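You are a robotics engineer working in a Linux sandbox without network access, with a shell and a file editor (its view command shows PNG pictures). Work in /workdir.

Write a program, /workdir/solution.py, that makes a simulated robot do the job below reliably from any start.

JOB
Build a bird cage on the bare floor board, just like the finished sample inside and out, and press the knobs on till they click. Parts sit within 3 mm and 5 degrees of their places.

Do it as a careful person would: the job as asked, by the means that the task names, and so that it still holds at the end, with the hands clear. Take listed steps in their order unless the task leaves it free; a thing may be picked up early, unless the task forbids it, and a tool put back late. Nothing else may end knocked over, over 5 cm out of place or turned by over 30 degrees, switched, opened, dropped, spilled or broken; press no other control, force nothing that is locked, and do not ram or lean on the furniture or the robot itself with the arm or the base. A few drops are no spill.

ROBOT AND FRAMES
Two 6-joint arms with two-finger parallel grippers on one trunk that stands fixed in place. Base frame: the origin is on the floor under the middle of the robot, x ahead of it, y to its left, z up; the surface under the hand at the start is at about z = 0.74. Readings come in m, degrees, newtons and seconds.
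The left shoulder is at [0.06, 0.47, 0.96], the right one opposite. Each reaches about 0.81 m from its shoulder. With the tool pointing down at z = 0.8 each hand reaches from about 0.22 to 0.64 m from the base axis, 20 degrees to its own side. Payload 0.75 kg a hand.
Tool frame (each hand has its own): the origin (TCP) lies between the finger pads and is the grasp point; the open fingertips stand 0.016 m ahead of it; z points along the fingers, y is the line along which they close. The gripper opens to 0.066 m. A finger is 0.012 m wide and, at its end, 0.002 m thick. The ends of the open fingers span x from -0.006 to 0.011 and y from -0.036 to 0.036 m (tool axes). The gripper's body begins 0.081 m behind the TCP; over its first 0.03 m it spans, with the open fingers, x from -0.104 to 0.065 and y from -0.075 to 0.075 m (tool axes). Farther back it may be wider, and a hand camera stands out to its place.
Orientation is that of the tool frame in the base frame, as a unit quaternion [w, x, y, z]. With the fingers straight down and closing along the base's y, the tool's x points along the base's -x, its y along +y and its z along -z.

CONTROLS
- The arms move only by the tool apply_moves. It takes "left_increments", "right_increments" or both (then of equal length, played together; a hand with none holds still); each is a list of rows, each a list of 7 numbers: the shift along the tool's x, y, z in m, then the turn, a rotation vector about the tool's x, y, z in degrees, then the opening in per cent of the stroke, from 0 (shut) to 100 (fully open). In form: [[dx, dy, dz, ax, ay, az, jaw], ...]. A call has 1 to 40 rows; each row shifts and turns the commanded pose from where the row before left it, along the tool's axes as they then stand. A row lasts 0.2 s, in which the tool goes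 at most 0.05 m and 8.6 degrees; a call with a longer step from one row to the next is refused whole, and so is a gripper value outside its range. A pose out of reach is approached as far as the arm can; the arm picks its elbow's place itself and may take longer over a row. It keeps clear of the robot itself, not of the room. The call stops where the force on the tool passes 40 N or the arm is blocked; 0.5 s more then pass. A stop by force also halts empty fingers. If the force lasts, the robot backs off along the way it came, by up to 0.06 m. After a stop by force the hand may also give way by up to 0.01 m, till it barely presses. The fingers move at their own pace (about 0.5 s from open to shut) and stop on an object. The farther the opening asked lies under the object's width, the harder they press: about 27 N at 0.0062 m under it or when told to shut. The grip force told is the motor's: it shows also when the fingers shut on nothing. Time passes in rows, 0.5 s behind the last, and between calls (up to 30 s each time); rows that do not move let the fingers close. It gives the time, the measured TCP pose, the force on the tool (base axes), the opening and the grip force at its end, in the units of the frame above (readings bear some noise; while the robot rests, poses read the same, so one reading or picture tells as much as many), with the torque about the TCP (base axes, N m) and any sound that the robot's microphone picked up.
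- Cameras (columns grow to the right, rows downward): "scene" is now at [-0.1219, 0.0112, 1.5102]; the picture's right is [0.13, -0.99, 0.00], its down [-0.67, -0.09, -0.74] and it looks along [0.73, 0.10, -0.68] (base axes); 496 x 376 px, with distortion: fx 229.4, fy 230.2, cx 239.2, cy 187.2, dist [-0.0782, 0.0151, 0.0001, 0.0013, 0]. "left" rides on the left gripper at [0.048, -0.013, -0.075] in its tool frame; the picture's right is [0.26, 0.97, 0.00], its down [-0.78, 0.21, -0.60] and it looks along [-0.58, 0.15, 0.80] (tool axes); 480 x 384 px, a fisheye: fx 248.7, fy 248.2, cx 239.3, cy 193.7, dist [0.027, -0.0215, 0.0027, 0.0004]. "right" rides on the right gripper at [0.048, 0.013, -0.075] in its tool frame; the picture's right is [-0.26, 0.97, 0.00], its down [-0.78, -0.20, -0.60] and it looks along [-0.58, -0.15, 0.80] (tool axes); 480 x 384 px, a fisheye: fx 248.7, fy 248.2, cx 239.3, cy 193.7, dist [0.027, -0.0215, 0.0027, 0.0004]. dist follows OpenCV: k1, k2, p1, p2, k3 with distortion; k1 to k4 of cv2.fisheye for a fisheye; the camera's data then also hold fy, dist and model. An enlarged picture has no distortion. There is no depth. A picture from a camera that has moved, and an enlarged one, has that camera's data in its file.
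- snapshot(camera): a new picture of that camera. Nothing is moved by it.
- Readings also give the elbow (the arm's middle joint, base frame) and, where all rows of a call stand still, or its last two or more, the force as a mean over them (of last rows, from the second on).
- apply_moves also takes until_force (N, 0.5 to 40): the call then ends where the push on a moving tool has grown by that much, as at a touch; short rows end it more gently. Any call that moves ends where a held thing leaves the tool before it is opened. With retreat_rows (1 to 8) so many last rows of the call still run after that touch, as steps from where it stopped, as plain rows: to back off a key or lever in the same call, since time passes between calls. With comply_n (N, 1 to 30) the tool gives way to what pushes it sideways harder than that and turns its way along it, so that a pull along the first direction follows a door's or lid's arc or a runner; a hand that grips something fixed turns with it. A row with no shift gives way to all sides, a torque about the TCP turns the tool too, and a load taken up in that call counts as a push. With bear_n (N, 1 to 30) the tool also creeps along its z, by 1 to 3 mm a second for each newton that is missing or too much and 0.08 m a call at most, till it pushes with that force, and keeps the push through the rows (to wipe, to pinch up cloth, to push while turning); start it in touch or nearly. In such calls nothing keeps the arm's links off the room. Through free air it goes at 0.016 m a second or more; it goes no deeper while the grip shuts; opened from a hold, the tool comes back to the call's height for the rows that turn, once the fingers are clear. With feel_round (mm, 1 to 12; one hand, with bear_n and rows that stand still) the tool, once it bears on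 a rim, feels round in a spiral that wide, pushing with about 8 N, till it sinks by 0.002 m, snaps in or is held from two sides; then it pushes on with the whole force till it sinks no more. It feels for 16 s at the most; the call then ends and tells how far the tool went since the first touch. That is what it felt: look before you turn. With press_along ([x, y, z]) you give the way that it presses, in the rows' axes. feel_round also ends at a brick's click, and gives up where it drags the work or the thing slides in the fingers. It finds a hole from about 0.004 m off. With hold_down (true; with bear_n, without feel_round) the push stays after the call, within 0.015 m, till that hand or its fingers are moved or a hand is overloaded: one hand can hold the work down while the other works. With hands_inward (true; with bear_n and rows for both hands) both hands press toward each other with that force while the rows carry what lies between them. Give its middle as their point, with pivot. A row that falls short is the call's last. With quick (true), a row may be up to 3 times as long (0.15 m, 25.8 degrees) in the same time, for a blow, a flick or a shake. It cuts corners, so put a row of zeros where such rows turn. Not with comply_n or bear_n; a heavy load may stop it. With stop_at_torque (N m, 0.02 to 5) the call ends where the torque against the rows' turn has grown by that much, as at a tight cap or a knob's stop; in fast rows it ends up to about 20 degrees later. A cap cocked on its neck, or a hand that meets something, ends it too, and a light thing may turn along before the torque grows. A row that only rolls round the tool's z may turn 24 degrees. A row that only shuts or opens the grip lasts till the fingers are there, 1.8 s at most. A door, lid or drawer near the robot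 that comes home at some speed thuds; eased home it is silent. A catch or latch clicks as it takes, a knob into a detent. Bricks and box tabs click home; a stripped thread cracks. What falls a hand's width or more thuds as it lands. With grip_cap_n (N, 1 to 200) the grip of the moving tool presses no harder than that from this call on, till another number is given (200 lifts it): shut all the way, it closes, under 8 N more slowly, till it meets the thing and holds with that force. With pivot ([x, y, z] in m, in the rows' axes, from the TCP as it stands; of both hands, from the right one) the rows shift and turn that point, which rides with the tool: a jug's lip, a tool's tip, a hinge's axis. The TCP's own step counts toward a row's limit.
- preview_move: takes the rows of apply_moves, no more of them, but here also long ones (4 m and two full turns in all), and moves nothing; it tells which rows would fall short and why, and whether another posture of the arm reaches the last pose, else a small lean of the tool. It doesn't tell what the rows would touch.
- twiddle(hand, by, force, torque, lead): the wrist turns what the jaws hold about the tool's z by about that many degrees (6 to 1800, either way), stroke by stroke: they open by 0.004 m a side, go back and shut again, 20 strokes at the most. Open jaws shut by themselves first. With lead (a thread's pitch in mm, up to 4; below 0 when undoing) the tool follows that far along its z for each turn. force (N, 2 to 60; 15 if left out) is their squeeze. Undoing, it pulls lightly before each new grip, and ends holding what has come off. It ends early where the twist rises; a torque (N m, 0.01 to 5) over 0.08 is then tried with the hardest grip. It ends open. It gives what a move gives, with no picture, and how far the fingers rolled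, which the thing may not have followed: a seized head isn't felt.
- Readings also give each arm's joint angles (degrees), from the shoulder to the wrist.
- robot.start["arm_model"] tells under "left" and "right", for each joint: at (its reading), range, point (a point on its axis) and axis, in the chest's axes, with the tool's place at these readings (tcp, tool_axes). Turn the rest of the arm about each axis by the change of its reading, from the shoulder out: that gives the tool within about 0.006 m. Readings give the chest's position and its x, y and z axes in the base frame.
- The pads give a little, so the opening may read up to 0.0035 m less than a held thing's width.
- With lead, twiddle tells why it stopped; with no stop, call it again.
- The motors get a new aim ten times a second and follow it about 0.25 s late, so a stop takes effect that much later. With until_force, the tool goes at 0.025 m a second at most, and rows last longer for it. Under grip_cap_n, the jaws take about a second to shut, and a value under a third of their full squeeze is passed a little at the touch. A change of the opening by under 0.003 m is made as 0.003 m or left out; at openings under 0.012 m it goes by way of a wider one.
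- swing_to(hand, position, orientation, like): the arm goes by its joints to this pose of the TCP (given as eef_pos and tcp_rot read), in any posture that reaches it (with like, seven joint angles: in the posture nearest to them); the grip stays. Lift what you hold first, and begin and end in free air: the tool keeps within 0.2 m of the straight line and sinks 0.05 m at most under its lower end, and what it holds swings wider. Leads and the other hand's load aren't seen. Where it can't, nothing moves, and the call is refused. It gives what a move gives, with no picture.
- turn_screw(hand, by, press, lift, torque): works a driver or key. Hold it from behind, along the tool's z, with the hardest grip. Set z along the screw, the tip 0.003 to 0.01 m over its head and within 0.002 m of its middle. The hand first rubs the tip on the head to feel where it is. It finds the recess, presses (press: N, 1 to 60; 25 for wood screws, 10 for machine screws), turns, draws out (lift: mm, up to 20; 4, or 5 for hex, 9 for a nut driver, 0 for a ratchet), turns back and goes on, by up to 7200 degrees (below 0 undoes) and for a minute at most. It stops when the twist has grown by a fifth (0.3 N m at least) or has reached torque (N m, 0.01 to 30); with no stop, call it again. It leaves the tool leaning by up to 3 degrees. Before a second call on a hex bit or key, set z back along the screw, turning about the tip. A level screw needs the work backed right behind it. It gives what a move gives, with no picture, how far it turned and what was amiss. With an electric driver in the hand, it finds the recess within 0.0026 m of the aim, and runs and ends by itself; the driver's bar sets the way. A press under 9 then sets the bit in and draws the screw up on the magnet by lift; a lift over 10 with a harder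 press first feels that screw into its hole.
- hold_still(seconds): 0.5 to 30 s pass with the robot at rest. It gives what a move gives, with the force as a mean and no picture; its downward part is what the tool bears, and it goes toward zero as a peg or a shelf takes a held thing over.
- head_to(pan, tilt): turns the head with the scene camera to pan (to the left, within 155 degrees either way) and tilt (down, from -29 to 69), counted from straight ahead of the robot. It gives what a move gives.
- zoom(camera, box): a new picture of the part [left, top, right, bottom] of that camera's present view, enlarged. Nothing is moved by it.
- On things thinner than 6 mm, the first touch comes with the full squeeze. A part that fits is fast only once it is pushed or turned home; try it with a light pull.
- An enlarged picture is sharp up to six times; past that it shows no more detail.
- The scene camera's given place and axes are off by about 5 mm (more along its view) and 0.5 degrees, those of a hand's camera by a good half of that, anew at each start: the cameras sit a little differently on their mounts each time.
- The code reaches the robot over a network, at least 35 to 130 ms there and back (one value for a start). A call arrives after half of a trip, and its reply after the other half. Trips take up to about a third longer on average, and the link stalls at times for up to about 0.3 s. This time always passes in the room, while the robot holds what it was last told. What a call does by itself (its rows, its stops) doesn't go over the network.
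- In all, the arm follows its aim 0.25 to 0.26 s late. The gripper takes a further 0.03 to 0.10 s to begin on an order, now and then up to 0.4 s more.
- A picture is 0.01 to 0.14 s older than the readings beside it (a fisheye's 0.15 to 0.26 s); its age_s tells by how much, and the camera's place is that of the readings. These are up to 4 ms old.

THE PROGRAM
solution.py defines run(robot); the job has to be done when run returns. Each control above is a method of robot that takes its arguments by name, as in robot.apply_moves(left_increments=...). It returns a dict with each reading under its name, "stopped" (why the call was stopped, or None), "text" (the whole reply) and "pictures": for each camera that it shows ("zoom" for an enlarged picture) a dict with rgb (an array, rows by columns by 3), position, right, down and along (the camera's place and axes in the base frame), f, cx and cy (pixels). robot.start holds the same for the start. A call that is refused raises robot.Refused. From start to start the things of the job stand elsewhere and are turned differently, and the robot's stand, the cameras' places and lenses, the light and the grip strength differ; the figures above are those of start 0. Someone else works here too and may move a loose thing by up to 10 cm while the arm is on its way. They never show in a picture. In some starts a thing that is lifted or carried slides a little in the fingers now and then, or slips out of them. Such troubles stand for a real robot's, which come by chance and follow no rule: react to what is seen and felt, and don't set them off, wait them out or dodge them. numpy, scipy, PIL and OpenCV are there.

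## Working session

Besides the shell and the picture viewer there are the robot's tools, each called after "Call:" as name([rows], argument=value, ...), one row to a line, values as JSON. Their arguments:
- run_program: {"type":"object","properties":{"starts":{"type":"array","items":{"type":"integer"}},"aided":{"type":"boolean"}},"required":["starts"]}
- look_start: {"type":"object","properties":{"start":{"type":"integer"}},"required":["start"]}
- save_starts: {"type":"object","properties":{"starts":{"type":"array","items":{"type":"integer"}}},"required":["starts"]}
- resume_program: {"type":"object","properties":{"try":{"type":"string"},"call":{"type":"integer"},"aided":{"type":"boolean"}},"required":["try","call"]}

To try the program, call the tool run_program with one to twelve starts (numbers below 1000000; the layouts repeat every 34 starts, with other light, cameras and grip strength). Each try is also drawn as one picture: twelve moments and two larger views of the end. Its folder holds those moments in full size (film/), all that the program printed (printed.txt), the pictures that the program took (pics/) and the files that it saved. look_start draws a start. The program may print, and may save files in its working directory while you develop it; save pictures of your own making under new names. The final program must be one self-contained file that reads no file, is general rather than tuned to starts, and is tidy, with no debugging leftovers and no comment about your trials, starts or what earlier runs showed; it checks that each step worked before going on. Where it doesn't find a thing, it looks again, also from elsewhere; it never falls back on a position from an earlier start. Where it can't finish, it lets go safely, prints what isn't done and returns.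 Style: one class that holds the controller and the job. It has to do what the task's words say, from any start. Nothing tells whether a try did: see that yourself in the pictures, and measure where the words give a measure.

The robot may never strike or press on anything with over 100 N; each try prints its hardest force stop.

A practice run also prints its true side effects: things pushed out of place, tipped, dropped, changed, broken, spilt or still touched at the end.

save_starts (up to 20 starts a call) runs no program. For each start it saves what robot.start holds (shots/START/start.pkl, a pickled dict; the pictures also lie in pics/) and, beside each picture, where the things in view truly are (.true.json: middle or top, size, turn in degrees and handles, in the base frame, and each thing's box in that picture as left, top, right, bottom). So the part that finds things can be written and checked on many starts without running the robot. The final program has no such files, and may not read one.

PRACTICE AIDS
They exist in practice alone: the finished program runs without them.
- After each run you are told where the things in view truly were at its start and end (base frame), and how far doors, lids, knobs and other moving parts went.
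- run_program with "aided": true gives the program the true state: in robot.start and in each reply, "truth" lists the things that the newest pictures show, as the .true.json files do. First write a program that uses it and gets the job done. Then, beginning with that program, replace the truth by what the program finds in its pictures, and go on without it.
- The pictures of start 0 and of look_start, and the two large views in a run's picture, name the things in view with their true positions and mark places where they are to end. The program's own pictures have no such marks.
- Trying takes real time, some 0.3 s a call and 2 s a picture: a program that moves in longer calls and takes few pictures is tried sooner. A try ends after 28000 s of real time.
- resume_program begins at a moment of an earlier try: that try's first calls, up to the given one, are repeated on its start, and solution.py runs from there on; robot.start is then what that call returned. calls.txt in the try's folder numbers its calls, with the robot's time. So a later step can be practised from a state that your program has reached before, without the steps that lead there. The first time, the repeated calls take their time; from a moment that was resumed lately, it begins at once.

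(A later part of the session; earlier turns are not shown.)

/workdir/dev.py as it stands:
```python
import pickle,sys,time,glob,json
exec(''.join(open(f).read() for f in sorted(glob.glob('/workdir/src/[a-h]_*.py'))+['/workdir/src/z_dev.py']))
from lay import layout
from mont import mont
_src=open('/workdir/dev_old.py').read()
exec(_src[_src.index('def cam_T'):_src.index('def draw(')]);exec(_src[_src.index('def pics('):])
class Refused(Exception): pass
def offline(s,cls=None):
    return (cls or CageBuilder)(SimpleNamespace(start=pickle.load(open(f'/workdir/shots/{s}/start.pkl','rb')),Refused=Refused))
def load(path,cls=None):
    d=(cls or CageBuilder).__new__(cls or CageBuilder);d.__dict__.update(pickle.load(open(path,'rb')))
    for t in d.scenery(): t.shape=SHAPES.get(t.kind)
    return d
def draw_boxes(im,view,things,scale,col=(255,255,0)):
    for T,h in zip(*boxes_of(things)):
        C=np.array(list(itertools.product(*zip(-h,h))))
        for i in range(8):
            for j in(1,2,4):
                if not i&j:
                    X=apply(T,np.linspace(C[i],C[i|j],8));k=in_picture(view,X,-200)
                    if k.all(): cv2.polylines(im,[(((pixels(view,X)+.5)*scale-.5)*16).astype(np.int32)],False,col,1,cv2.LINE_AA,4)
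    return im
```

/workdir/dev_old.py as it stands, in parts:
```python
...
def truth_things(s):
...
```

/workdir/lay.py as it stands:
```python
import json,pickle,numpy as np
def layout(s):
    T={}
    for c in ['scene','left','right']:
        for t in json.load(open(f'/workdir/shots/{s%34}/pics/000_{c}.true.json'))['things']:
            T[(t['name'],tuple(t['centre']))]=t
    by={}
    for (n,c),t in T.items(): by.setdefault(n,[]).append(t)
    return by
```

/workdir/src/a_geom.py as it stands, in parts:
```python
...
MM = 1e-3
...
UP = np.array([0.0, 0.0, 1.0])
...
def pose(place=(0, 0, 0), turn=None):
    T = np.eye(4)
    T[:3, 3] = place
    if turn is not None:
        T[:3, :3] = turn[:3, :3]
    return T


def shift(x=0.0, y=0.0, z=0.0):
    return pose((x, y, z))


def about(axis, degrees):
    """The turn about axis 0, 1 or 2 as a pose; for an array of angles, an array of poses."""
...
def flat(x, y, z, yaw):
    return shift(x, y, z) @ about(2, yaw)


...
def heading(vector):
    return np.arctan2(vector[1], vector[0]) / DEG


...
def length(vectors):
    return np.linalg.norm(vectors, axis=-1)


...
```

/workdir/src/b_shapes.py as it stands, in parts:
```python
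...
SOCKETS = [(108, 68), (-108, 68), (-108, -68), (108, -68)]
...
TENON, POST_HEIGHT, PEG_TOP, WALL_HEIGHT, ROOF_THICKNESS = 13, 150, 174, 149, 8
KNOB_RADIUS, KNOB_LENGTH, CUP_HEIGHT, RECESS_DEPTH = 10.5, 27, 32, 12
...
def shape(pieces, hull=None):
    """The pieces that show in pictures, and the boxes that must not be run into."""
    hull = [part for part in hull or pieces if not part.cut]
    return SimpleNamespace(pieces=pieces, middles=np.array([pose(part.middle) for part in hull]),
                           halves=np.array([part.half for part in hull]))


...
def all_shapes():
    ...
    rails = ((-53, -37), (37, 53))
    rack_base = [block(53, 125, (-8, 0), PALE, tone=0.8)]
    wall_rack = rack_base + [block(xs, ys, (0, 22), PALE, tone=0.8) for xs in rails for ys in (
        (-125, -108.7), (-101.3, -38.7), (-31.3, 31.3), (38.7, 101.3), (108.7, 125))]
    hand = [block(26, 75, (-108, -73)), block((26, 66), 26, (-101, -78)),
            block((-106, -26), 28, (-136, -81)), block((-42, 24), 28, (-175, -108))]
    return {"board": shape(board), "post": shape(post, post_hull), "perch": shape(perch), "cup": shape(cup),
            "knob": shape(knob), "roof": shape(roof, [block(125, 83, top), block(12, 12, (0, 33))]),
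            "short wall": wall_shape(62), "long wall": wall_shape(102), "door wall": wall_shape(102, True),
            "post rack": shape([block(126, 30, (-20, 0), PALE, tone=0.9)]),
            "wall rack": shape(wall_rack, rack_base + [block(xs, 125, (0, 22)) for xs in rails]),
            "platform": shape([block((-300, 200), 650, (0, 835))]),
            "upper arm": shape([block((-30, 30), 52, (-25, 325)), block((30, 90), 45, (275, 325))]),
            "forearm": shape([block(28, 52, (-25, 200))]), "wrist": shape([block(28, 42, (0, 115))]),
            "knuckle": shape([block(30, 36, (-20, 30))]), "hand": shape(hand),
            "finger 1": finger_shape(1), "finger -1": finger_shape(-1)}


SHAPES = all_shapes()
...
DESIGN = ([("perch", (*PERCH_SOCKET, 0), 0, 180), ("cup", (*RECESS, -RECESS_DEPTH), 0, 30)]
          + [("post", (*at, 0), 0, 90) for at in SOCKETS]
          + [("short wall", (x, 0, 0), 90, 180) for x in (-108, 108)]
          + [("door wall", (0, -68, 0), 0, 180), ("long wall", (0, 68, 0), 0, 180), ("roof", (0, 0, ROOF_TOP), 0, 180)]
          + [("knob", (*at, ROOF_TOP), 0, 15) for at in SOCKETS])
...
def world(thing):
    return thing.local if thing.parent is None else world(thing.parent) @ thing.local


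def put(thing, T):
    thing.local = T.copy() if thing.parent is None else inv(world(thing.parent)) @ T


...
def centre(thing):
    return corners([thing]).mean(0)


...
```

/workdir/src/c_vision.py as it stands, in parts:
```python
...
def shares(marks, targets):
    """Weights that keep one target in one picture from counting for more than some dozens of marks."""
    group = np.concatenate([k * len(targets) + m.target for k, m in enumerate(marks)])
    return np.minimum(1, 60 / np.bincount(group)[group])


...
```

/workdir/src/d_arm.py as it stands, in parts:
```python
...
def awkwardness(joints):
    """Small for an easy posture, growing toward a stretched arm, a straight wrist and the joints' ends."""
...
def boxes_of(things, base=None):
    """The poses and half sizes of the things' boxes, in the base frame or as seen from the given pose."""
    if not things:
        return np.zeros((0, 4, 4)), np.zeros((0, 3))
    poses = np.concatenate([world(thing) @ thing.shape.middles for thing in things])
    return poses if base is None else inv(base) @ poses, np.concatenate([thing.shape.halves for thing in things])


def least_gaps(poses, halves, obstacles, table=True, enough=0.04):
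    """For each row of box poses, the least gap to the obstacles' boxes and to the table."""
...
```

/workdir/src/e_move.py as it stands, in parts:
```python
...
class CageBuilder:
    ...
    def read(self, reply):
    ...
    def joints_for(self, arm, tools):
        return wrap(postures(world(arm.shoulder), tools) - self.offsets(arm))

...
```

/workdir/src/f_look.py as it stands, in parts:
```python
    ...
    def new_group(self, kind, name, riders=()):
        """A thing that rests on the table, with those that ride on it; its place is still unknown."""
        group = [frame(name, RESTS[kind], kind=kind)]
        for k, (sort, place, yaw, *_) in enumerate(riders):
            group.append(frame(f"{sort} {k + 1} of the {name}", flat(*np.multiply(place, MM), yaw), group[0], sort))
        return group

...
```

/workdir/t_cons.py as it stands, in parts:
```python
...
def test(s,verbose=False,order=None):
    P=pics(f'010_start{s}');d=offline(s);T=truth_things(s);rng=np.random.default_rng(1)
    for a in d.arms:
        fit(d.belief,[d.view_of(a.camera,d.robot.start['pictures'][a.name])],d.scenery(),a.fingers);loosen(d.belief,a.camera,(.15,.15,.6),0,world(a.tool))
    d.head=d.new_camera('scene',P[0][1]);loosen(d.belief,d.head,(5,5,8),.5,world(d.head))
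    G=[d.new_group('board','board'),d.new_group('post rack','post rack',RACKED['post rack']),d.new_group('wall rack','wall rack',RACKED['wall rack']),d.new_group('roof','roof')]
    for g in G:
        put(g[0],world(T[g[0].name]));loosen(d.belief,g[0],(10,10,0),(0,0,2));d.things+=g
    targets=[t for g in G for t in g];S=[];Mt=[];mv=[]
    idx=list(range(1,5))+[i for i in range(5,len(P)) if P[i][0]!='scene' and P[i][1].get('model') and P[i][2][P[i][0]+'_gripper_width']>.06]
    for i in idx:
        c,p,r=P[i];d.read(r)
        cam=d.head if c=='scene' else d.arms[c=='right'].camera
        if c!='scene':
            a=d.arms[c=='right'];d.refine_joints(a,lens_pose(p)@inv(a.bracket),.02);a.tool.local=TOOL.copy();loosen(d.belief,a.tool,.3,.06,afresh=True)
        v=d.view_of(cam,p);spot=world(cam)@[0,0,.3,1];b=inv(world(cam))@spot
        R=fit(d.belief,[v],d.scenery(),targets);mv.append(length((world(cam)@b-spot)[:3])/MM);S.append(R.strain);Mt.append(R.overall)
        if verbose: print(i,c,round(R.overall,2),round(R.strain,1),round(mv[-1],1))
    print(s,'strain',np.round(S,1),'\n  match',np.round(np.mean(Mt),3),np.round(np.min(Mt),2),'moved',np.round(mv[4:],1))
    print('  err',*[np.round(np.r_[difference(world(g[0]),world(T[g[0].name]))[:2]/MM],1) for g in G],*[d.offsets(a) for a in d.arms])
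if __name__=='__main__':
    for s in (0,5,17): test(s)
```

```bash
cd /workdir && sed -i 's/np.minimum(1, 60 \/ np.bincount/np.minimum(1, 40 \/ np.bincount/' src/c_vision.py && cat > src/d_grips.py <<'E'
# ---------------------------------------------------------------- how each part is held

PINCH = np.array([0.0028, 0, 0.0055])  # the middle of the pads in the tool's frame
BACK_OFF = 0.045


def handling(kind, width, squeeze, hover, spare, points, azimuths, tilts, cost):
    """A part's grips: at points (mm), closing across each azimuth, leaning by each tilt, either way round."""
    options = list(itertools.product(points, azimuths, tilts, (0, 180)))
    tools = np.array([about(2, azimuth) @ shift(x * MM, 0, z * MM) @ about(1, 180 - tilt) @ about(2, roll) @ pose(-PINCH)
                      for (x, z), azimuth, tilt, roll in options])
    own = SHAPES[kind].middles, SHAPES[kind].halves
    free = least_gaps(tools[:, None] @ SHAPES["hand"].middles, SHAPES["hand"].halves, own, table=False) > 0.006
    free &= [tilt > 0 or roll == 0 for _, _, tilt, roll in options]
    costs = np.array([cost(*point, tilt) for point, _, tilt, _ in options])
    return SimpleNamespace(width=width * MM, opening=(width + spare) * MM, squeeze=squeeze, hover=hover * MM,
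                           tools=tools[free], costs=costs[free])


def wall_handling(kind, offsets):
    return handling(kind, 6, 200, POST_HEIGHT + 12, 18, [(x, 141) for x in offsets], (0, 180), range(0, 71, 10),
                    lambda x, z, tilt: (x / 55) ** 2 + (tilt / 70) ** 2)


HANDLING = {
    "perch": handling("perch", 11, 200, TENON + 14, 22, [(0, 56)], (90, 270), range(0, 76, 15),
                      lambda x, z, tilt: (tilt / 90) ** 2),
    "cup": handling("cup", 38, 10, RECESS_DEPTH + 14, 22, [(0, 25)], range(0, 360, 15), range(0, 61, 15),
                    lambda x, z, tilt: (tilt / 60) ** 2),
    "post": handling("post", 20, 200, TENON + 14, 16, [(0, 132), (0, 105)], range(0, 360, 90), range(15, 91, 15),
                     lambda x, z, tilt: ((tilt - 40) / 80) ** 2),
    "short wall": wall_handling("short wall", range(-40, 41, 20)),
    "long wall": wall_handling("long wall", range(-75, 76, 25)),
    "door wall": wall_handling("door wall", range(-75, 76, 25)),
    "roof": handling("roof", 23, 200, PEG_TOP - POST_HEIGHT + 12, 24, [(0, 27)], range(0, 360, 15), range(0, 61, 15),
                     lambda x, z, tilt: (tilt / 60) ** 2),
    "knob": handling("knob", 21, 200, 28, 20, [(0, 13)], (0, 180), range(0, 121, 10),
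                     lambda x, z, tilt: ((tilt - 45) / 80) ** 2)}


E
cat > src/g_plan.py <<'E'
    # ------------------------------------------------------------ choosing grips

    def rate(self, arm, tools):
        """For rows of tool poses: how awkward it is to go through them, and by which joint angles."""
        joints = self.joints_for(arm, tools)
        cost = awkwardness(joints).max(-2)
        cost[np.abs(np.diff(joints, axis=-3)).max((-3, -1)) > 50] = np.inf
        branch = cost.argmin(-1)
        return cost.min(-1), np.take_along_axis(joints, branch[..., None, None, None], -2)[..., 0, :]

    def stances(self, arm, kind, places, rise, grips=None):
        """Rate grips at a part's places; the joints are for the tool backed off, at the part, half risen and risen."""
        tools = places[:, None] @ (HANDLING[kind].tools if grips is None else grips)
        return self.rate(arm, np.stack([tools @ shift(z=-BACK_OFF), tools, shift(z=rise / 2) @ tools,
                                        shift(z=rise) @ tools], 2))

    def tightness(self, arm, joints, opening, obstacles):
        """A cost for each stance that grows as the arm comes near to things."""
        if not len(joints):
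            return np.zeros(0)
        way = np.concatenate([joints, (joints[:, :2] + joints[:, 1:3]) / 2], 1)
        widths = np.tile([opening] * 2 + [opening - 0.012] * 2 + [opening] * 2, len(way))
        gaps = self.gaps(arm, way.reshape(-1, 6), obstacles, widths).reshape(len(way), -1)
        gaps = np.minimum(gaps.min(1), gaps[:, 0] / 2)
        return np.where(gaps > 0.0015, (np.maximum(0.009 - gaps, 0) / 0.005) ** 2, np.inf)

    def plans(self, part, start, goals, lift, hover, extra=0.0):
        """The best way for each arm to take a part from a pose to one of its goals, the cheaper one first."""
        found, how = [], HANDLING[part.kind]
        for arm in self.arms:
            obstacles = self.obstacles(arm, [part], other_arm=False)
            (taking,), (take,) = self.stances(arm, part.kind, start[None], lift)
            grips = np.flatnonzero(np.isfinite(taking))
            taking = how.costs[grips] + taking[grips] + self.tightness(arm, take[grips], how.opening, obstacles)
            grips, taking = grips[np.isfinite(taking)], taking[np.isfinite(taking)]
            if not len(grips):
                continue
            putting, place = self.stances(arm, part.kind, goals, hover, how.tools[grips])
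            total = putting + taking + np.reshape(extra, (-1, 1))
            best = SimpleNamespace(cost=np.inf)
            order = np.argsort(total, axis=None)[:np.isfinite(total).sum()]
            for first in range(0, len(order), 60):
                goal, grip = np.unravel_index(order[first:first + 60], total.shape)
                if total[goal[0], grip[0]] > best.cost:
                    break
                cost = total[goal, grip] + self.tightness(arm, place[goal, grip], how.width + 0.012, obstacles)
                k = cost.argmin()
                if cost[k] < best.cost:
                    best = SimpleNamespace(cost=cost[k], arm=arm, grip=how.tools[grips[grip[k]]], goal=goal[k],
                                           take=take[grips[grip[k]]], place=place[goal[k], grip[k]])
            if np.isfinite(best.cost):
                found.append(best)
        return sorted(found, key=lambda plan: plan.cost)

E
cat > t_feas.py <<'E'
from dev import *
import dev,multiprocessing as mp
LIFT={'post':.03,'perch':.03,'cup':.03,'roof':.03,'knob':.03,'short wall':.035,'long wall':.035,'door wall':.035}
def setup(s):
    d=offline(s);T=truth_things(s);d.things+=list(T.values())
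    g=d.new_group('board','sample',DESIGN);put(g[0],flat(.82,world(T['board'])[1,3]+.03,.76,-102));d.things+=g
    return d,T
def goals(B,k,early=(0,)):
    kind,place,yaw,sym=DESIGN[k]
    return np.array([shift(z=e)@B@flat(*np.multiply(place,MM),yaw+a) for e in early for a in range(0,360,sym)])
def ik_cost(d,T,Bs):
    "[boards, design] direct cost without collisions"
    out=np.zeros((len(Bs),15));picks={}
    for n,t in T.items():
        if t.kind in HANDLING:
            for a in d.arms:
                (c,),(j,)=d.stances(a,t.kind,world(t)[None],LIFT[t.kind]);ok=np.isfinite(c)
                near=[x for x in d.things if x is not t and not (x.kind==t.kind or ('wall' in (x.kind or '') and x.kind!='wall rack') )]
                c[ok]+=d.tightness(a,j[ok],HANDLING[t.kind].opening,boxes_of(near));picks[n,a.name]=c+HANDLING[t.kind].costs
    from scipy.optimize import linear_sum_assignment as lsa
    for kind in HANDLING:
        ks=[k for k in range(15) if DESIGN[k][0]==kind];ns=[n for n,t in T.items() if t.kind==kind];C=np.full((len(Bs),len(ns),len(ks)),20.)
        for a in d.arms:
            use=np.isfinite(np.min([picks[n,a.name] for n in ns],0))
            if not use.any(): continue
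            for j,k in enumerate(ks):
                G=np.array([goals(B,k)[::2 if kind=='knob' else 3 if kind=='cup' else 1] for B in Bs])
                c=d.stances(a,kind,G.reshape(-1,4,4),HANDLING[kind].hover,HANDLING[kind].tools[use])[0].reshape(len(Bs),G.shape[1],-1).min(1)
                for i,n in enumerate(ns): C[:,i,j]=np.minimum(C[:,i,j],(c+picks[n,a.name][use]).min(1))
        for b in range(len(Bs)):
            r,c=lsa(C[b]);out[b,np.array(ks)[c]]=C[b][r,c]
    return out,picks
def study(s):
    d,T=setup(s)
    P=np.array([(x,y,yaw) for x in (.35,.38,.41) for y in np.arange(-.06,.151,.035) for yaw in range(-180,180,15)])
    Bs=np.array([flat(x,y,.76,yaw) for x,y,yaw in P])
    big=[t for t in d.things if t.kind not in('knob','cup') and t.name not in('board','platform')]
    g=least_gaps(Bs[:,None]@SHAPES['board'].middles,SHAPES['board'].halves,boxes_of(big),table=False)
    front=np.min([(Bs@[x*MM,y*MM,0,1])[:,0] for x,y in SOCKETS],0)
    ok=(g>.02)&(front>.28);P,Bs=P[ok],Bs[ok]
    C,picks=ik_cost(d,T,Bs);tot=np.minimum(C,10).sum(1);b=tot.argmin()
    nop=[n for n,t in T.items() if t.kind in HANDLING and min(picks[n,a].min() for a in('left','right'))>8]
    return f'{s:2d} n={len(P):3d} {P[b]} '+' '.join('%4.1f'%c+('|' if k in(1,5,9,10) else '') for k,c in enumerate(C[b]))+' '+' '.join(nop)
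if __name__=='__main__':
    print({k:len(h.tools) for k,h in HANDLING.items()})
    with mp.Pool(2) as p:
        for l in p.imap(study,range(34)): print(l,flush=True)
E
export OMP_NUM_THREADS=1 OPENBLAS_NUM_THREADS=1; time python3 t_feas.py
```

```text
{'perch': 22, 'cup': 216, 'post': 96, 'short wall': 134, 'long wall': 152, 'door wall': 152, 'roof': 198, 'knob': 50}
 0 n=117 [  0.35   0.08 -90.  ] 20.0  0.5|  0.2  1.0  0.3  0.1|  0.1  0.9  0.1  0.7|  0.5| 20.0 20.0 20.0 20.0 perch knob0 knob1 knob2 knob3
 1 n=128 [ 0.38  0.05 75.  ]  3.5  0.1|  0.3  0.1  0.1  0.8|  0.8  0.1  1.0  0.1|  0.5| 20.0 20.0 20.0 20.0 knob0 knob1 knob2 knob3
 2 n=109 [   0.41   -0.02 -165.  ]  2.9  0.0|  0.1  0.2  0.7  0.1|  1.1  0.4  1.3 20.0|  1.2| 20.0 20.0 20.0 20.0 wall3 knob0 knob1 knob2 knob3
 3 n= 35 [  0.35   0.15 -90.  ] 20.0  1.7|  0.3  0.9  0.3  0.2|  0.1  0.3  0.1  0.1|  1.9| 20.0 20.0 20.0 20.0 perch knob0 knob1 knob2 knob3
 4 n= 70 [  0.35   0.12 -90.  ] 20.0  0.4|  0.2  0.5  0.8  0.1|  0.1  0.5  0.9 20.0|  1.0| 20.0 20.0 20.0 20.0 perch wall3 knob0 knob1 knob2 knob3
 5 n= 89 [ 0.38  0.01 75.  ]  2.2  0.5|  0.4  0.1  0.1  0.4|  1.5  0.1  1.4  0.9|  0.2| 20.0 20.0 20.0 20.0 knob0 knob1 knob2 knob3
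 6 n=132 [   0.38    0.05 -105.  ] 20.0  0.1|  0.1  0.8  0.3  0.1|  0.1  0.9  0.1  1.4|  0.6| 20.0 20.0 20.0 20.0 perch knob0 knob1 knob2 knob3
 7 n= 41 [0.41 0.12 0.  ] 20.0  0.0|  1.1  0.4  0.1  0.4|  0.1  0.7  0.5  0.1|  1.3| 20.0 20.0 20.0 20.0 perch knob0 knob1 knob2 knob3
 8 n=108 [ 0.35  0.05 90.  ]  2.5  0.6|  0.3  0.1  0.1  0.9|  1.8  0.1  0.5  0.1|  0.5| 20.0 20.0 20.0 20.0 knob0 knob1 knob2 knob3
 9 n=119 [  0.35   0.05 -90.  ] 20.0  1.3|  0.2  0.9  0.4  0.1|  0.1  1.6  3.2 20.0|  0.5| 20.0 20.0 20.0 20.0 perch wall3 knob0 knob1 knob2 knob3
10 n=104 [  0.41   0.05 165.  ]  3.2  0.6|  0.1  0.2  1.0  0.3|  2.8  0.1  0.3 20.0|  1.4| 20.0 20.0 20.0 20.0 wall3 knob0 knob1 knob2 knob3
11 n=112 [ 0.38  0.05 75.  ] 20.0  0.0|  0.3  0.1  0.2  0.9|  0.8  0.1  1.1  0.1|  0.4| 20.0 20.0 20.0 20.0 perch knob0 knob1 knob2 knob3
12 n=163 [   0.41   -0.02 -165.  ]  5.0  0.2|  0.0  0.2  0.7  0.1|  1.1  0.4  0.8 20.0|  0.3| 20.0 20.0 20.0 20.0 wall3 knob0 knob1 knob2 knob3
13 n= 80 [  0.35   0.05 -90.  ] 20.0  0.1|  0.2  0.9  0.4  0.1|  0.1  1.5  0.1  0.4|  0.3| 20.0 20.0 20.0 20.0 perch knob0 knob1 knob2 knob3
14 n=142 [   0.38    0.05 -105.  ] 20.0  3.0|  0.1  0.8  0.3  0.1|  0.1  0.8  0.2  1.1|  0.4| 20.0 20.0 20.0 20.0 perch knob0 knob1 knob2 knob3
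15 n=154 [   0.38    0.05 -105.  ] 20.0  0.1|  0.1  0.8  0.3  0.1|  0.1  0.9  0.2  1.2|  0.3| 20.0 20.0 20.0 20.0 perch knob0 knob1 knob2 knob3
16 n=180 [   0.41   -0.02 -165.  ]  3.2  0.0|  0.0  0.2  0.6  0.1|  1.0  0.4  0.8 20.0|  0.1| 20.0 20.0 20.0 20.0 wall3 knob0 knob1 knob2 knob3
17 n=134 [   0.38    0.05 -105.  ] 20.0  0.1|  0.1  0.8  0.3  0.1|  0.1  0.8  0.1  1.1|  0.4| 20.0 20.0 20.0 20.0 perch knob0 knob1 knob2 knob3
18 n=150 [   0.38    0.05 -105.  ] 20.0  0.8|  0.1  0.8  0.3  0.1|  0.1  0.9  0.2  1.1|  0.3| 20.0 20.0 20.0 20.0 perch knob0 knob1 knob2 knob3
19 n= 84 [ 0.38  0.05 75.  ]  3.6  0.1|  0.3  0.1  0.1  0.8|  0.8  0.1  1.1  0.1|  0.4| 20.0 20.0 20.0 20.0 knob0 knob1 knob2 knob3
20 n=150 [   0.38    0.05 -105.  ] 20.0  0.1|  0.1  0.8  0.3  0.1|  0.1  0.9  0.2 20.0|  0.5| 20.0 20.0 20.0 20.0 perch wall3 knob0 knob1 knob2 knob3
21 n=170 [ 0.35  0.05 90.  ]  3.5  0.5|  0.3  0.1  0.1  0.9|  1.5  0.1  0.5  0.1|  0.5| 20.0 20.0 20.0 20.0 knob0 knob1 knob2 knob3
22 n=112 [ 0.38  0.05 75.  ]  2.9  0.1|  0.3  0.1  0.2  0.8|  0.9  0.1  1.1 20.0|  0.9| 20.0 20.0 20.0 20.0 wall3 knob0 knob1 knob2 knob3
23 n=152 [   0.38    0.05 -105.  ] 20.0  0.1|  0.1  0.8  0.3  0.1|  0.1  0.9  0.1  1.5|  0.4| 20.0 20.0 20.0 20.0 perch knob0 knob1 knob2 knob3
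24 n=113 [  0.35   0.08 -90.  ] 20.0  0.0|  0.2  1.2  0.3  0.2|  0.1  0.9  0.1  0.3|  0.5| 20.0 20.0 20.0 20.0 perch knob0 knob1 knob2 knob3
25 n= 57 [ 0.35  0.12 90.  ]  3.2  0.1|  1.1  0.1  0.2  1.4|  0.5  0.1  0.1  1.0|  1.2| 20.0 20.0 20.0 20.0 knob0 knob1 knob2 knob3
26 n=120 [   0.38    0.05 -105.  ] 20.0  0.1|  0.1  0.8  0.3  0.1|  0.1  0.9  0.2 20.0|  0.4| 20.0 20.0 20.0 20.0 perch wall3 knob0 knob1 knob2 knob3
27 n=159 [   0.38    0.05 -105.  ] 20.0  0.1|  0.1  0.8  0.3  0.1|  0.1  0.8  0.1  1.2|  0.4| 20.0 20.0 20.0 20.0 perch knob0 knob1 knob2 knob3
28 n=185 [ 0.35  0.05 90.  ]  2.8  0.5|  0.4  0.1  0.1  0.9|  1.5  0.1  0.5  2.7|  0.7| 20.0 20.0 20.0 20.0 knob0 knob1 knob2 knob3
29 n=119 [   0.41   -0.02 -165.  ]  3.1  0.1|  0.0  0.2  0.7  0.2|  1.1  0.4  0.9 20.0|  0.8| 20.0 20.0 20.0 20.0 wall3 knob0 knob1 knob2 knob3
30 n= 40 [ 0.38  0.01 75.  ]  4.5  0.5|  0.4  0.1  0.1  0.5|  1.6  0.1  1.5  0.3|  0.3| 20.0 20.0 20.0 20.0 knob0 knob1 knob2 knob3
31 n=104 [  0.35   0.08 -90.  ] 20.0  0.1|  0.2  1.2  0.4  0.1|  0.1  0.9  0.1  0.3|  0.3| 20.0 20.0 20.0 20.0 perch knob0 knob1 knob2 knob3
32 n=149 [   0.38    0.05 -105.  ] 20.0  0.1|  0.1  0.8  0.3  0.1|  0.1  0.8  0.1  1.1|  0.5| 20.0 20.0 20.0 20.0 perch knob0 knob1 knob2 knob3
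33 n=130 [  0.35   0.08 -90.  ] 20.0  0.2|  0.2  1.2  0.3  0.2|  0.1  0.9  0.1  0.2|  0.5| 20.0 20.0 20.0 20.0 perch knob0 knob1 knob2 knob3
real	0m44.803s
user	1m18.887s
sys	0m6.181s
```

```bash
cd /workdir && python3 - <<'E'
s=open('src/d_grips.py').read()
s=s.replace("points, azimuths, tilts, cost):","points, azimuths, tilts, cost, shallow=0):")
s=s.replace('''about(2, roll) @ pose(-PINCH)
                      for''','''about(2, roll)
                      @ pose(-PINCH - UP * shallow * MM) for''')
s=s.replace("lambda x, z, tilt: ((tilt - 45) / 80) ** 2)}","lambda x, z, tilt: ((tilt - 45) / 80) ** 2, shallow=5)}")
open('src/d_grips.py','w').write(s)
s=open('t_feas.py').read()
s=s.replace("not (x.kind==t.kind or","not (x.kind==t.kind or (x.kind=='post' and t.kind=='perch') or")
s=s.replace("front>.28","front>.305").replace("(.35,.38,.41)","(.375,.40,.425)")
s=s.replace("""    return f'{s:2d} n=""","""    W=world(T['wall3']);nop=[n for n in nop if n!='wall3' or 0]+(['wall3 d=%.3f'%abs((W[:3,3]-(.06,.47,0))@W[:3,1])] if 'wall3' in nop else [])
    return f'{s:2d} n=""")
open('t_feas.py','w').write(s)
E
export OMP_NUM_THREADS=1 OPENBLAS_NUM_THREADS=1; time python3 t_feas.py
```

```text
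{'perch': 22, 'cup': 216, 'post': 96, 'short wall': 134, 'long wall': 152, 'door wall': 152, 'roof': 198, 'knob': 50}
 0 n= 77 [ 0.38  0.08 90.  ]  0.3  1.9|  0.5  0.2  0.2  1.0|  1.1  0.1  0.5  0.7|  0.6|  2.1 20.0 20.0  1.6 knob1 knob3
 1 n= 73 [ 0.4   0.05 75.  ]  0.2  0.1|  0.3  0.1  0.1  1.2|  0.9  0.1  1.3  0.1|  0.5|  1.6  1.6 20.0  1.7 knob2
 2 n= 57 [   0.4    -0.02 -105.  ]  0.7  0.0|  0.1  0.4  0.2  0.1|  0.2  2.2  1.3 20.0|  1.3|  1.8  1.7  1.9  3.1 wall3 d=0.631
 3 n= 17 [  0.38   0.15 -90.  ]  0.4  1.8|  0.3  0.9  0.3  0.2|  0.1  0.4  0.1  0.2|  2.1|  1.7  1.6  1.4  1.7 
 4 n= 44 [   0.4     0.12 -105.  ]  1.6  0.5|  0.2  0.4  0.8  0.1|  0.1  0.5  0.9 20.0|  1.4|  3.2  1.6  1.5  1.7 wall3 d=0.636
 5 n= 54 [ 0.4   0.01 75.  ]  0.1  0.6|  0.3  0.1  0.1  0.6|  1.6  0.1  1.8  0.9|  0.4|  1.5  1.5 20.0  1.6 knob3
 6 n= 80 [ 0.4   0.05 75.  ]  0.2  0.1|  0.4  0.1  0.2  1.2|  1.0  0.1  1.3  0.7|  0.7|  1.6  1.5  1.7  1.7 
 7 n= 19 [0.42 0.12 0.  ]  0.9  0.0|  1.1  0.5  0.1  0.4|  0.1  0.9  0.5  0.1|  1.4|  1.7  1.4  2.4  5.0 
 8 n= 62 [ 0.4   0.01 75.  ]  0.1  0.6|  0.3  0.1  0.1  0.6|  1.6  0.1  1.8  0.2|  0.4|  1.6  1.5  1.6  1.7 
 9 n= 73 [   0.42    0.01 -180.  ]  0.5  1.3|  0.1  0.2  2.4  0.2|  1.6  0.2  3.3 20.0|  0.3|  1.7  1.8  1.7  1.7 wall3 d=0.650
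10 n= 62 [   0.42    0.05 -180.  ]  1.1  0.5|  0.1  0.4  3.1  0.2|  1.5  0.1  0.3 20.0|  1.3|  1.6  4.0  1.7  1.9 wall3 d=0.608
11 n= 68 [ 0.4   0.05 75.  ]  0.2  0.0|  0.4  0.1  0.2  1.4|  0.9  0.1  1.4  0.1|  0.4|  1.7  2.3  1.8  1.6 
12 n= 92 [   0.4    -0.02 -105.  ]  0.7  0.1|  0.1  0.4  0.1  0.1|  0.2  2.2  0.5 20.0|  0.3|  1.8  1.7  1.5  1.6 wall3 d=0.612
13 n= 35 [ 0.38  0.05 90.  ]  0.1  0.7|  0.4  0.1  0.2  2.0|  1.7  0.1  0.6  0.1|  0.3|  1.4  2.0 20.0  1.6 knob0
14 n= 76 [ 0.4   0.05 75.  ]  0.2  3.0|  0.4  0.1  0.1  1.2|  0.9  0.1  1.2  0.2|  0.4|  1.6  1.7  1.8  1.6 
15 n= 97 [ 0.38  0.08 90.  ]  0.3  0.1|  0.5  0.1  0.1  1.8|  1.0  0.1  0.5  0.4|  0.4|  1.4  1.8  1.7  1.5 
16 n=108 [   0.4    -0.02 -105.  ]  0.7  0.0|  0.1  0.3  0.2  0.1|  0.3  2.1  0.5 20.0|  0.1|  1.8  1.7  1.5  1.6 wall3 d=0.609
17 n= 78 [ 0.4   0.05 75.  ]  0.2  0.0|  0.4  0.1  0.1  1.2|  0.9  0.1  1.3  0.3|  0.4|  1.7  3.8  1.9 20.0 knob2
18 n= 86 [ 0.4   0.01 75.  ]  0.1  1.2|  0.3  0.1  0.1  0.7|  1.3  0.2  1.6  0.3|  0.3|  1.5  1.7  1.9  1.6 
19 n= 50 [ 0.4   0.01 75.  ]  0.1  0.1|  0.4  0.1  0.1  0.6|  1.6  0.1  1.8  0.2|  0.4|  1.6  1.4  1.7  1.6 
20 n= 83 [ 0.4   0.05 75.  ]  0.2  0.0|  0.4  0.1  0.1  1.2|  1.0  0.1  1.8 20.0|  0.5|  1.7  1.5  1.7  1.6 wall3 d=0.615
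21 n=104 [ 0.4   0.01 75.  ]  0.1  0.5|  0.4  0.1  0.1  0.7|  1.3  0.2  1.7  0.3|  0.4|  1.6  2.1  1.7  1.6 
22 n= 58 [ 0.4   0.05 75.  ]  0.2  0.1|  0.4  0.1  0.2  1.3|  1.0  0.1  1.3 20.0|  0.9|  2.9  1.8 20.0  1.7 knob3 wall3 d=0.591
23 n= 92 [ 0.4   0.05 75.  ]  0.2  0.1|  0.4  0.1  0.1  1.2|  0.9  0.1  1.3  0.9|  0.4|  1.6  1.7  1.8  1.6 
24 n= 64 [ 0.38  0.08 90.  ]  0.3  0.0|  0.4  0.2  0.2  1.2|  1.0  0.1  0.5  0.3|  0.5|  1.4  2.8  2.0  1.4 
25 n= 33 [ 0.38  0.12 90.  ]  1.3  0.1|  1.1  0.1  0.2  1.4|  0.7  0.0  0.2  1.0|  1.2|  1.4  2.4  1.7  1.6 
26 n= 68 [ 0.4   0.05 75.  ]  0.2  0.1|  0.4  0.1  0.1  1.2|  1.0  0.1  1.3 20.0|  0.4|  1.6  1.7 20.0  1.6 knob1 wall3 d=0.604
27 n= 94 [ 0.4   0.01 75.  ]  0.1  0.5|  0.4  0.1  0.1  0.6|  1.3  0.2  1.7  0.7|  0.4|  1.6  2.0  1.7  1.8 
28 n=104 [ 0.4   0.01 75.  ]  0.1  0.5|  0.3  0.1  0.1  0.7|  1.3  0.2  1.7  2.8|  0.7|  1.6  1.8 20.0  1.6 knob1
29 n= 63 [   0.42   -0.06 -180.  ]  0.1  0.1|  0.0  0.1  0.7  0.1|  2.8  0.5  1.0 20.0|  0.7|  3.5  1.9  1.8  1.6 wall3 d=0.618
30 n= 18 [ 0.4   0.01 75.  ]  0.1  0.6|  0.3  0.1  0.1  0.7|  1.7  0.1  1.9  0.3|  0.4|  1.5  1.4 20.0  1.6 knob2
31 n= 64 [ 0.38  0.08 90.  ]  0.3  0.1|  0.5  0.1  0.1  1.1|  1.0  0.1  0.5  0.1|  0.4|  1.5  1.9  1.9 20.0 knob1
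32 n= 84 [ 0.4   0.05 75.  ]  0.2  0.5|  0.4  0.1  0.1  1.2|  0.9  0.1  1.4  0.1|  0.5|  1.5  1.7  1.7  4.9 
33 n= 79 [ 0.38  0.05 90.  ]  0.2  0.8|  0.3  0.1  0.2  1.2|  1.9  0.1  0.6  0.2|  0.5|  1.4  1.7  1.9  1.6 
real	0m42.291s
user	1m14.389s
sys	0m5.344s
```

```bash
cd /workdir && cat > t_k.py <<'E'
from t_feas import *
for s in range(34):
    d,T=setup(s)
    for n,t in T.items():
        if t.kind!='knob': continue
        r=[]
        for a in d.arms:
            (c,),(j,)=d.stances(a,'knob',world(t)[None],.03);ok=np.isfinite(c);c0=c.min()
            c[ok]+=d.tightness(a,j[ok],HANDLING['knob'].opening,boxes_of([x for x in d.things if x is not t]));r+=[c0,c.min()]
        if min(r[1],r[3])>3:
            g=[(least_gaps((world(t)@t.shape.middles)[None],t.shape.halves,boxes_of([x]),False,.2)[0],x.name) for x in d.things if x is not t]
            print(s,n,centre(t)[:2],round(heading(world(t)[:2,2])),np.array(r),'dist',np.array([length(centre(t)[:2]-a.mount[:2,3]) for a in d.arms]),[(round(a*1e3),b) for a,b in sorted(g)[:2]])
E
python3 t_k.py
```

```text
0 knob1 [ 0.26 -0.02] -94 [0.01  inf 0.    inf] dist [0.53 0.49] [(51, 'platform'), (64, 'post rack')]
0 knob3 [ 0.29 -0.18] -85 [ inf  inf 0.02  inf] dist [0.69 0.37] [(22, 'post rack'), (42, 'post1')]
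1 knob2 [ 0.42 -0.2 ] 96 [ inf  inf 0.03  inf] dist [0.76 0.45] [(45, 'post rack'), (53, 'board')]
2 knob3 [0.57 0.12] -44 [0.06  inf  inf  inf] dist [0.62 0.78] [(24, 'wall1'), (25, 'board')]
3 knob0 [0.28 0.31] 125 [ 0. inf inf inf] dist [0.27 0.81] [(36, 'wall rack'), (45, 'wall0')]
5 knob3 [ 0.64 -0.1 ] -47 [inf inf inf inf] dist [0.81 0.69] [(53, 'board'), (62, 'sample')]
7 knob0 [0.7  0.25] -30 [1.21  inf  inf  inf] dist [0.67 0.96] [(36, 'sample'), (47, 'post 5 of the sample')]
10 knob0 [0.59 0.29] -61 [0.05 4.05  inf  inf] dist [0.56 0.93] [(58, 'wall1'), (63, 'wall2')]
13 knob0 [0.63 0.1 ] -143 [inf inf inf inf] dist [0.68 0.81] [(42, 'board'), (67, 'sample')]
17 knob2 [ 0.57 -0.05] 87 [inf inf inf inf] dist [0.73 0.66] [(26, 'board'), (113, 'perch')]
18 knob0 [0.49 0.23] -178 [0.01  inf  inf  inf] dist [0.49 0.83] [(22, 'wall2'), (35, 'knob3')]
22 knob2 [0.59 0.19] -151 [0.57  inf  inf  inf] dist [0.6  0.84] [(23, 'board'), (38, 'wall3')]
22 knob3 [ 0.35 -0.19] 85 [ inf  inf 0.02  inf] dist [0.72 0.41] [(41, 'post rack'), (59, 'perch')]
26 knob1 [0.69 0.17] 38 [inf inf inf inf] dist [0.7 0.9] [(32, 'board'), (46, 'sample')]
26 knob2 [0.43 0.09] 92 [0.02  inf  inf  inf] dist [0.53 0.67] [(23, 'knob3'), (27, 'board')]
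27 knob1 [0.54 0.2 ] -26 [ 0. inf inf inf] dist [0.55 0.82] [(23, 'wall2'), (62, 'wall3')]
28 knob1 [0.39 0.35] -113 [0.07  inf  inf  inf] dist [0.34 0.89] [(19, 'wall rack'), (36, 'wall0')]
30 knob2 [ 0.35 -0.37] 79 [ inf  inf 0.03  inf] dist [0.89 0.31] [(24, 'post rack'), (44, 'post2')]
31 knob1 [ 0.27 -0.09] 96 [0.04  inf 0.01  inf] dist [0.6  0.44] [(41, 'post rack'), (59, 'perch')]
```

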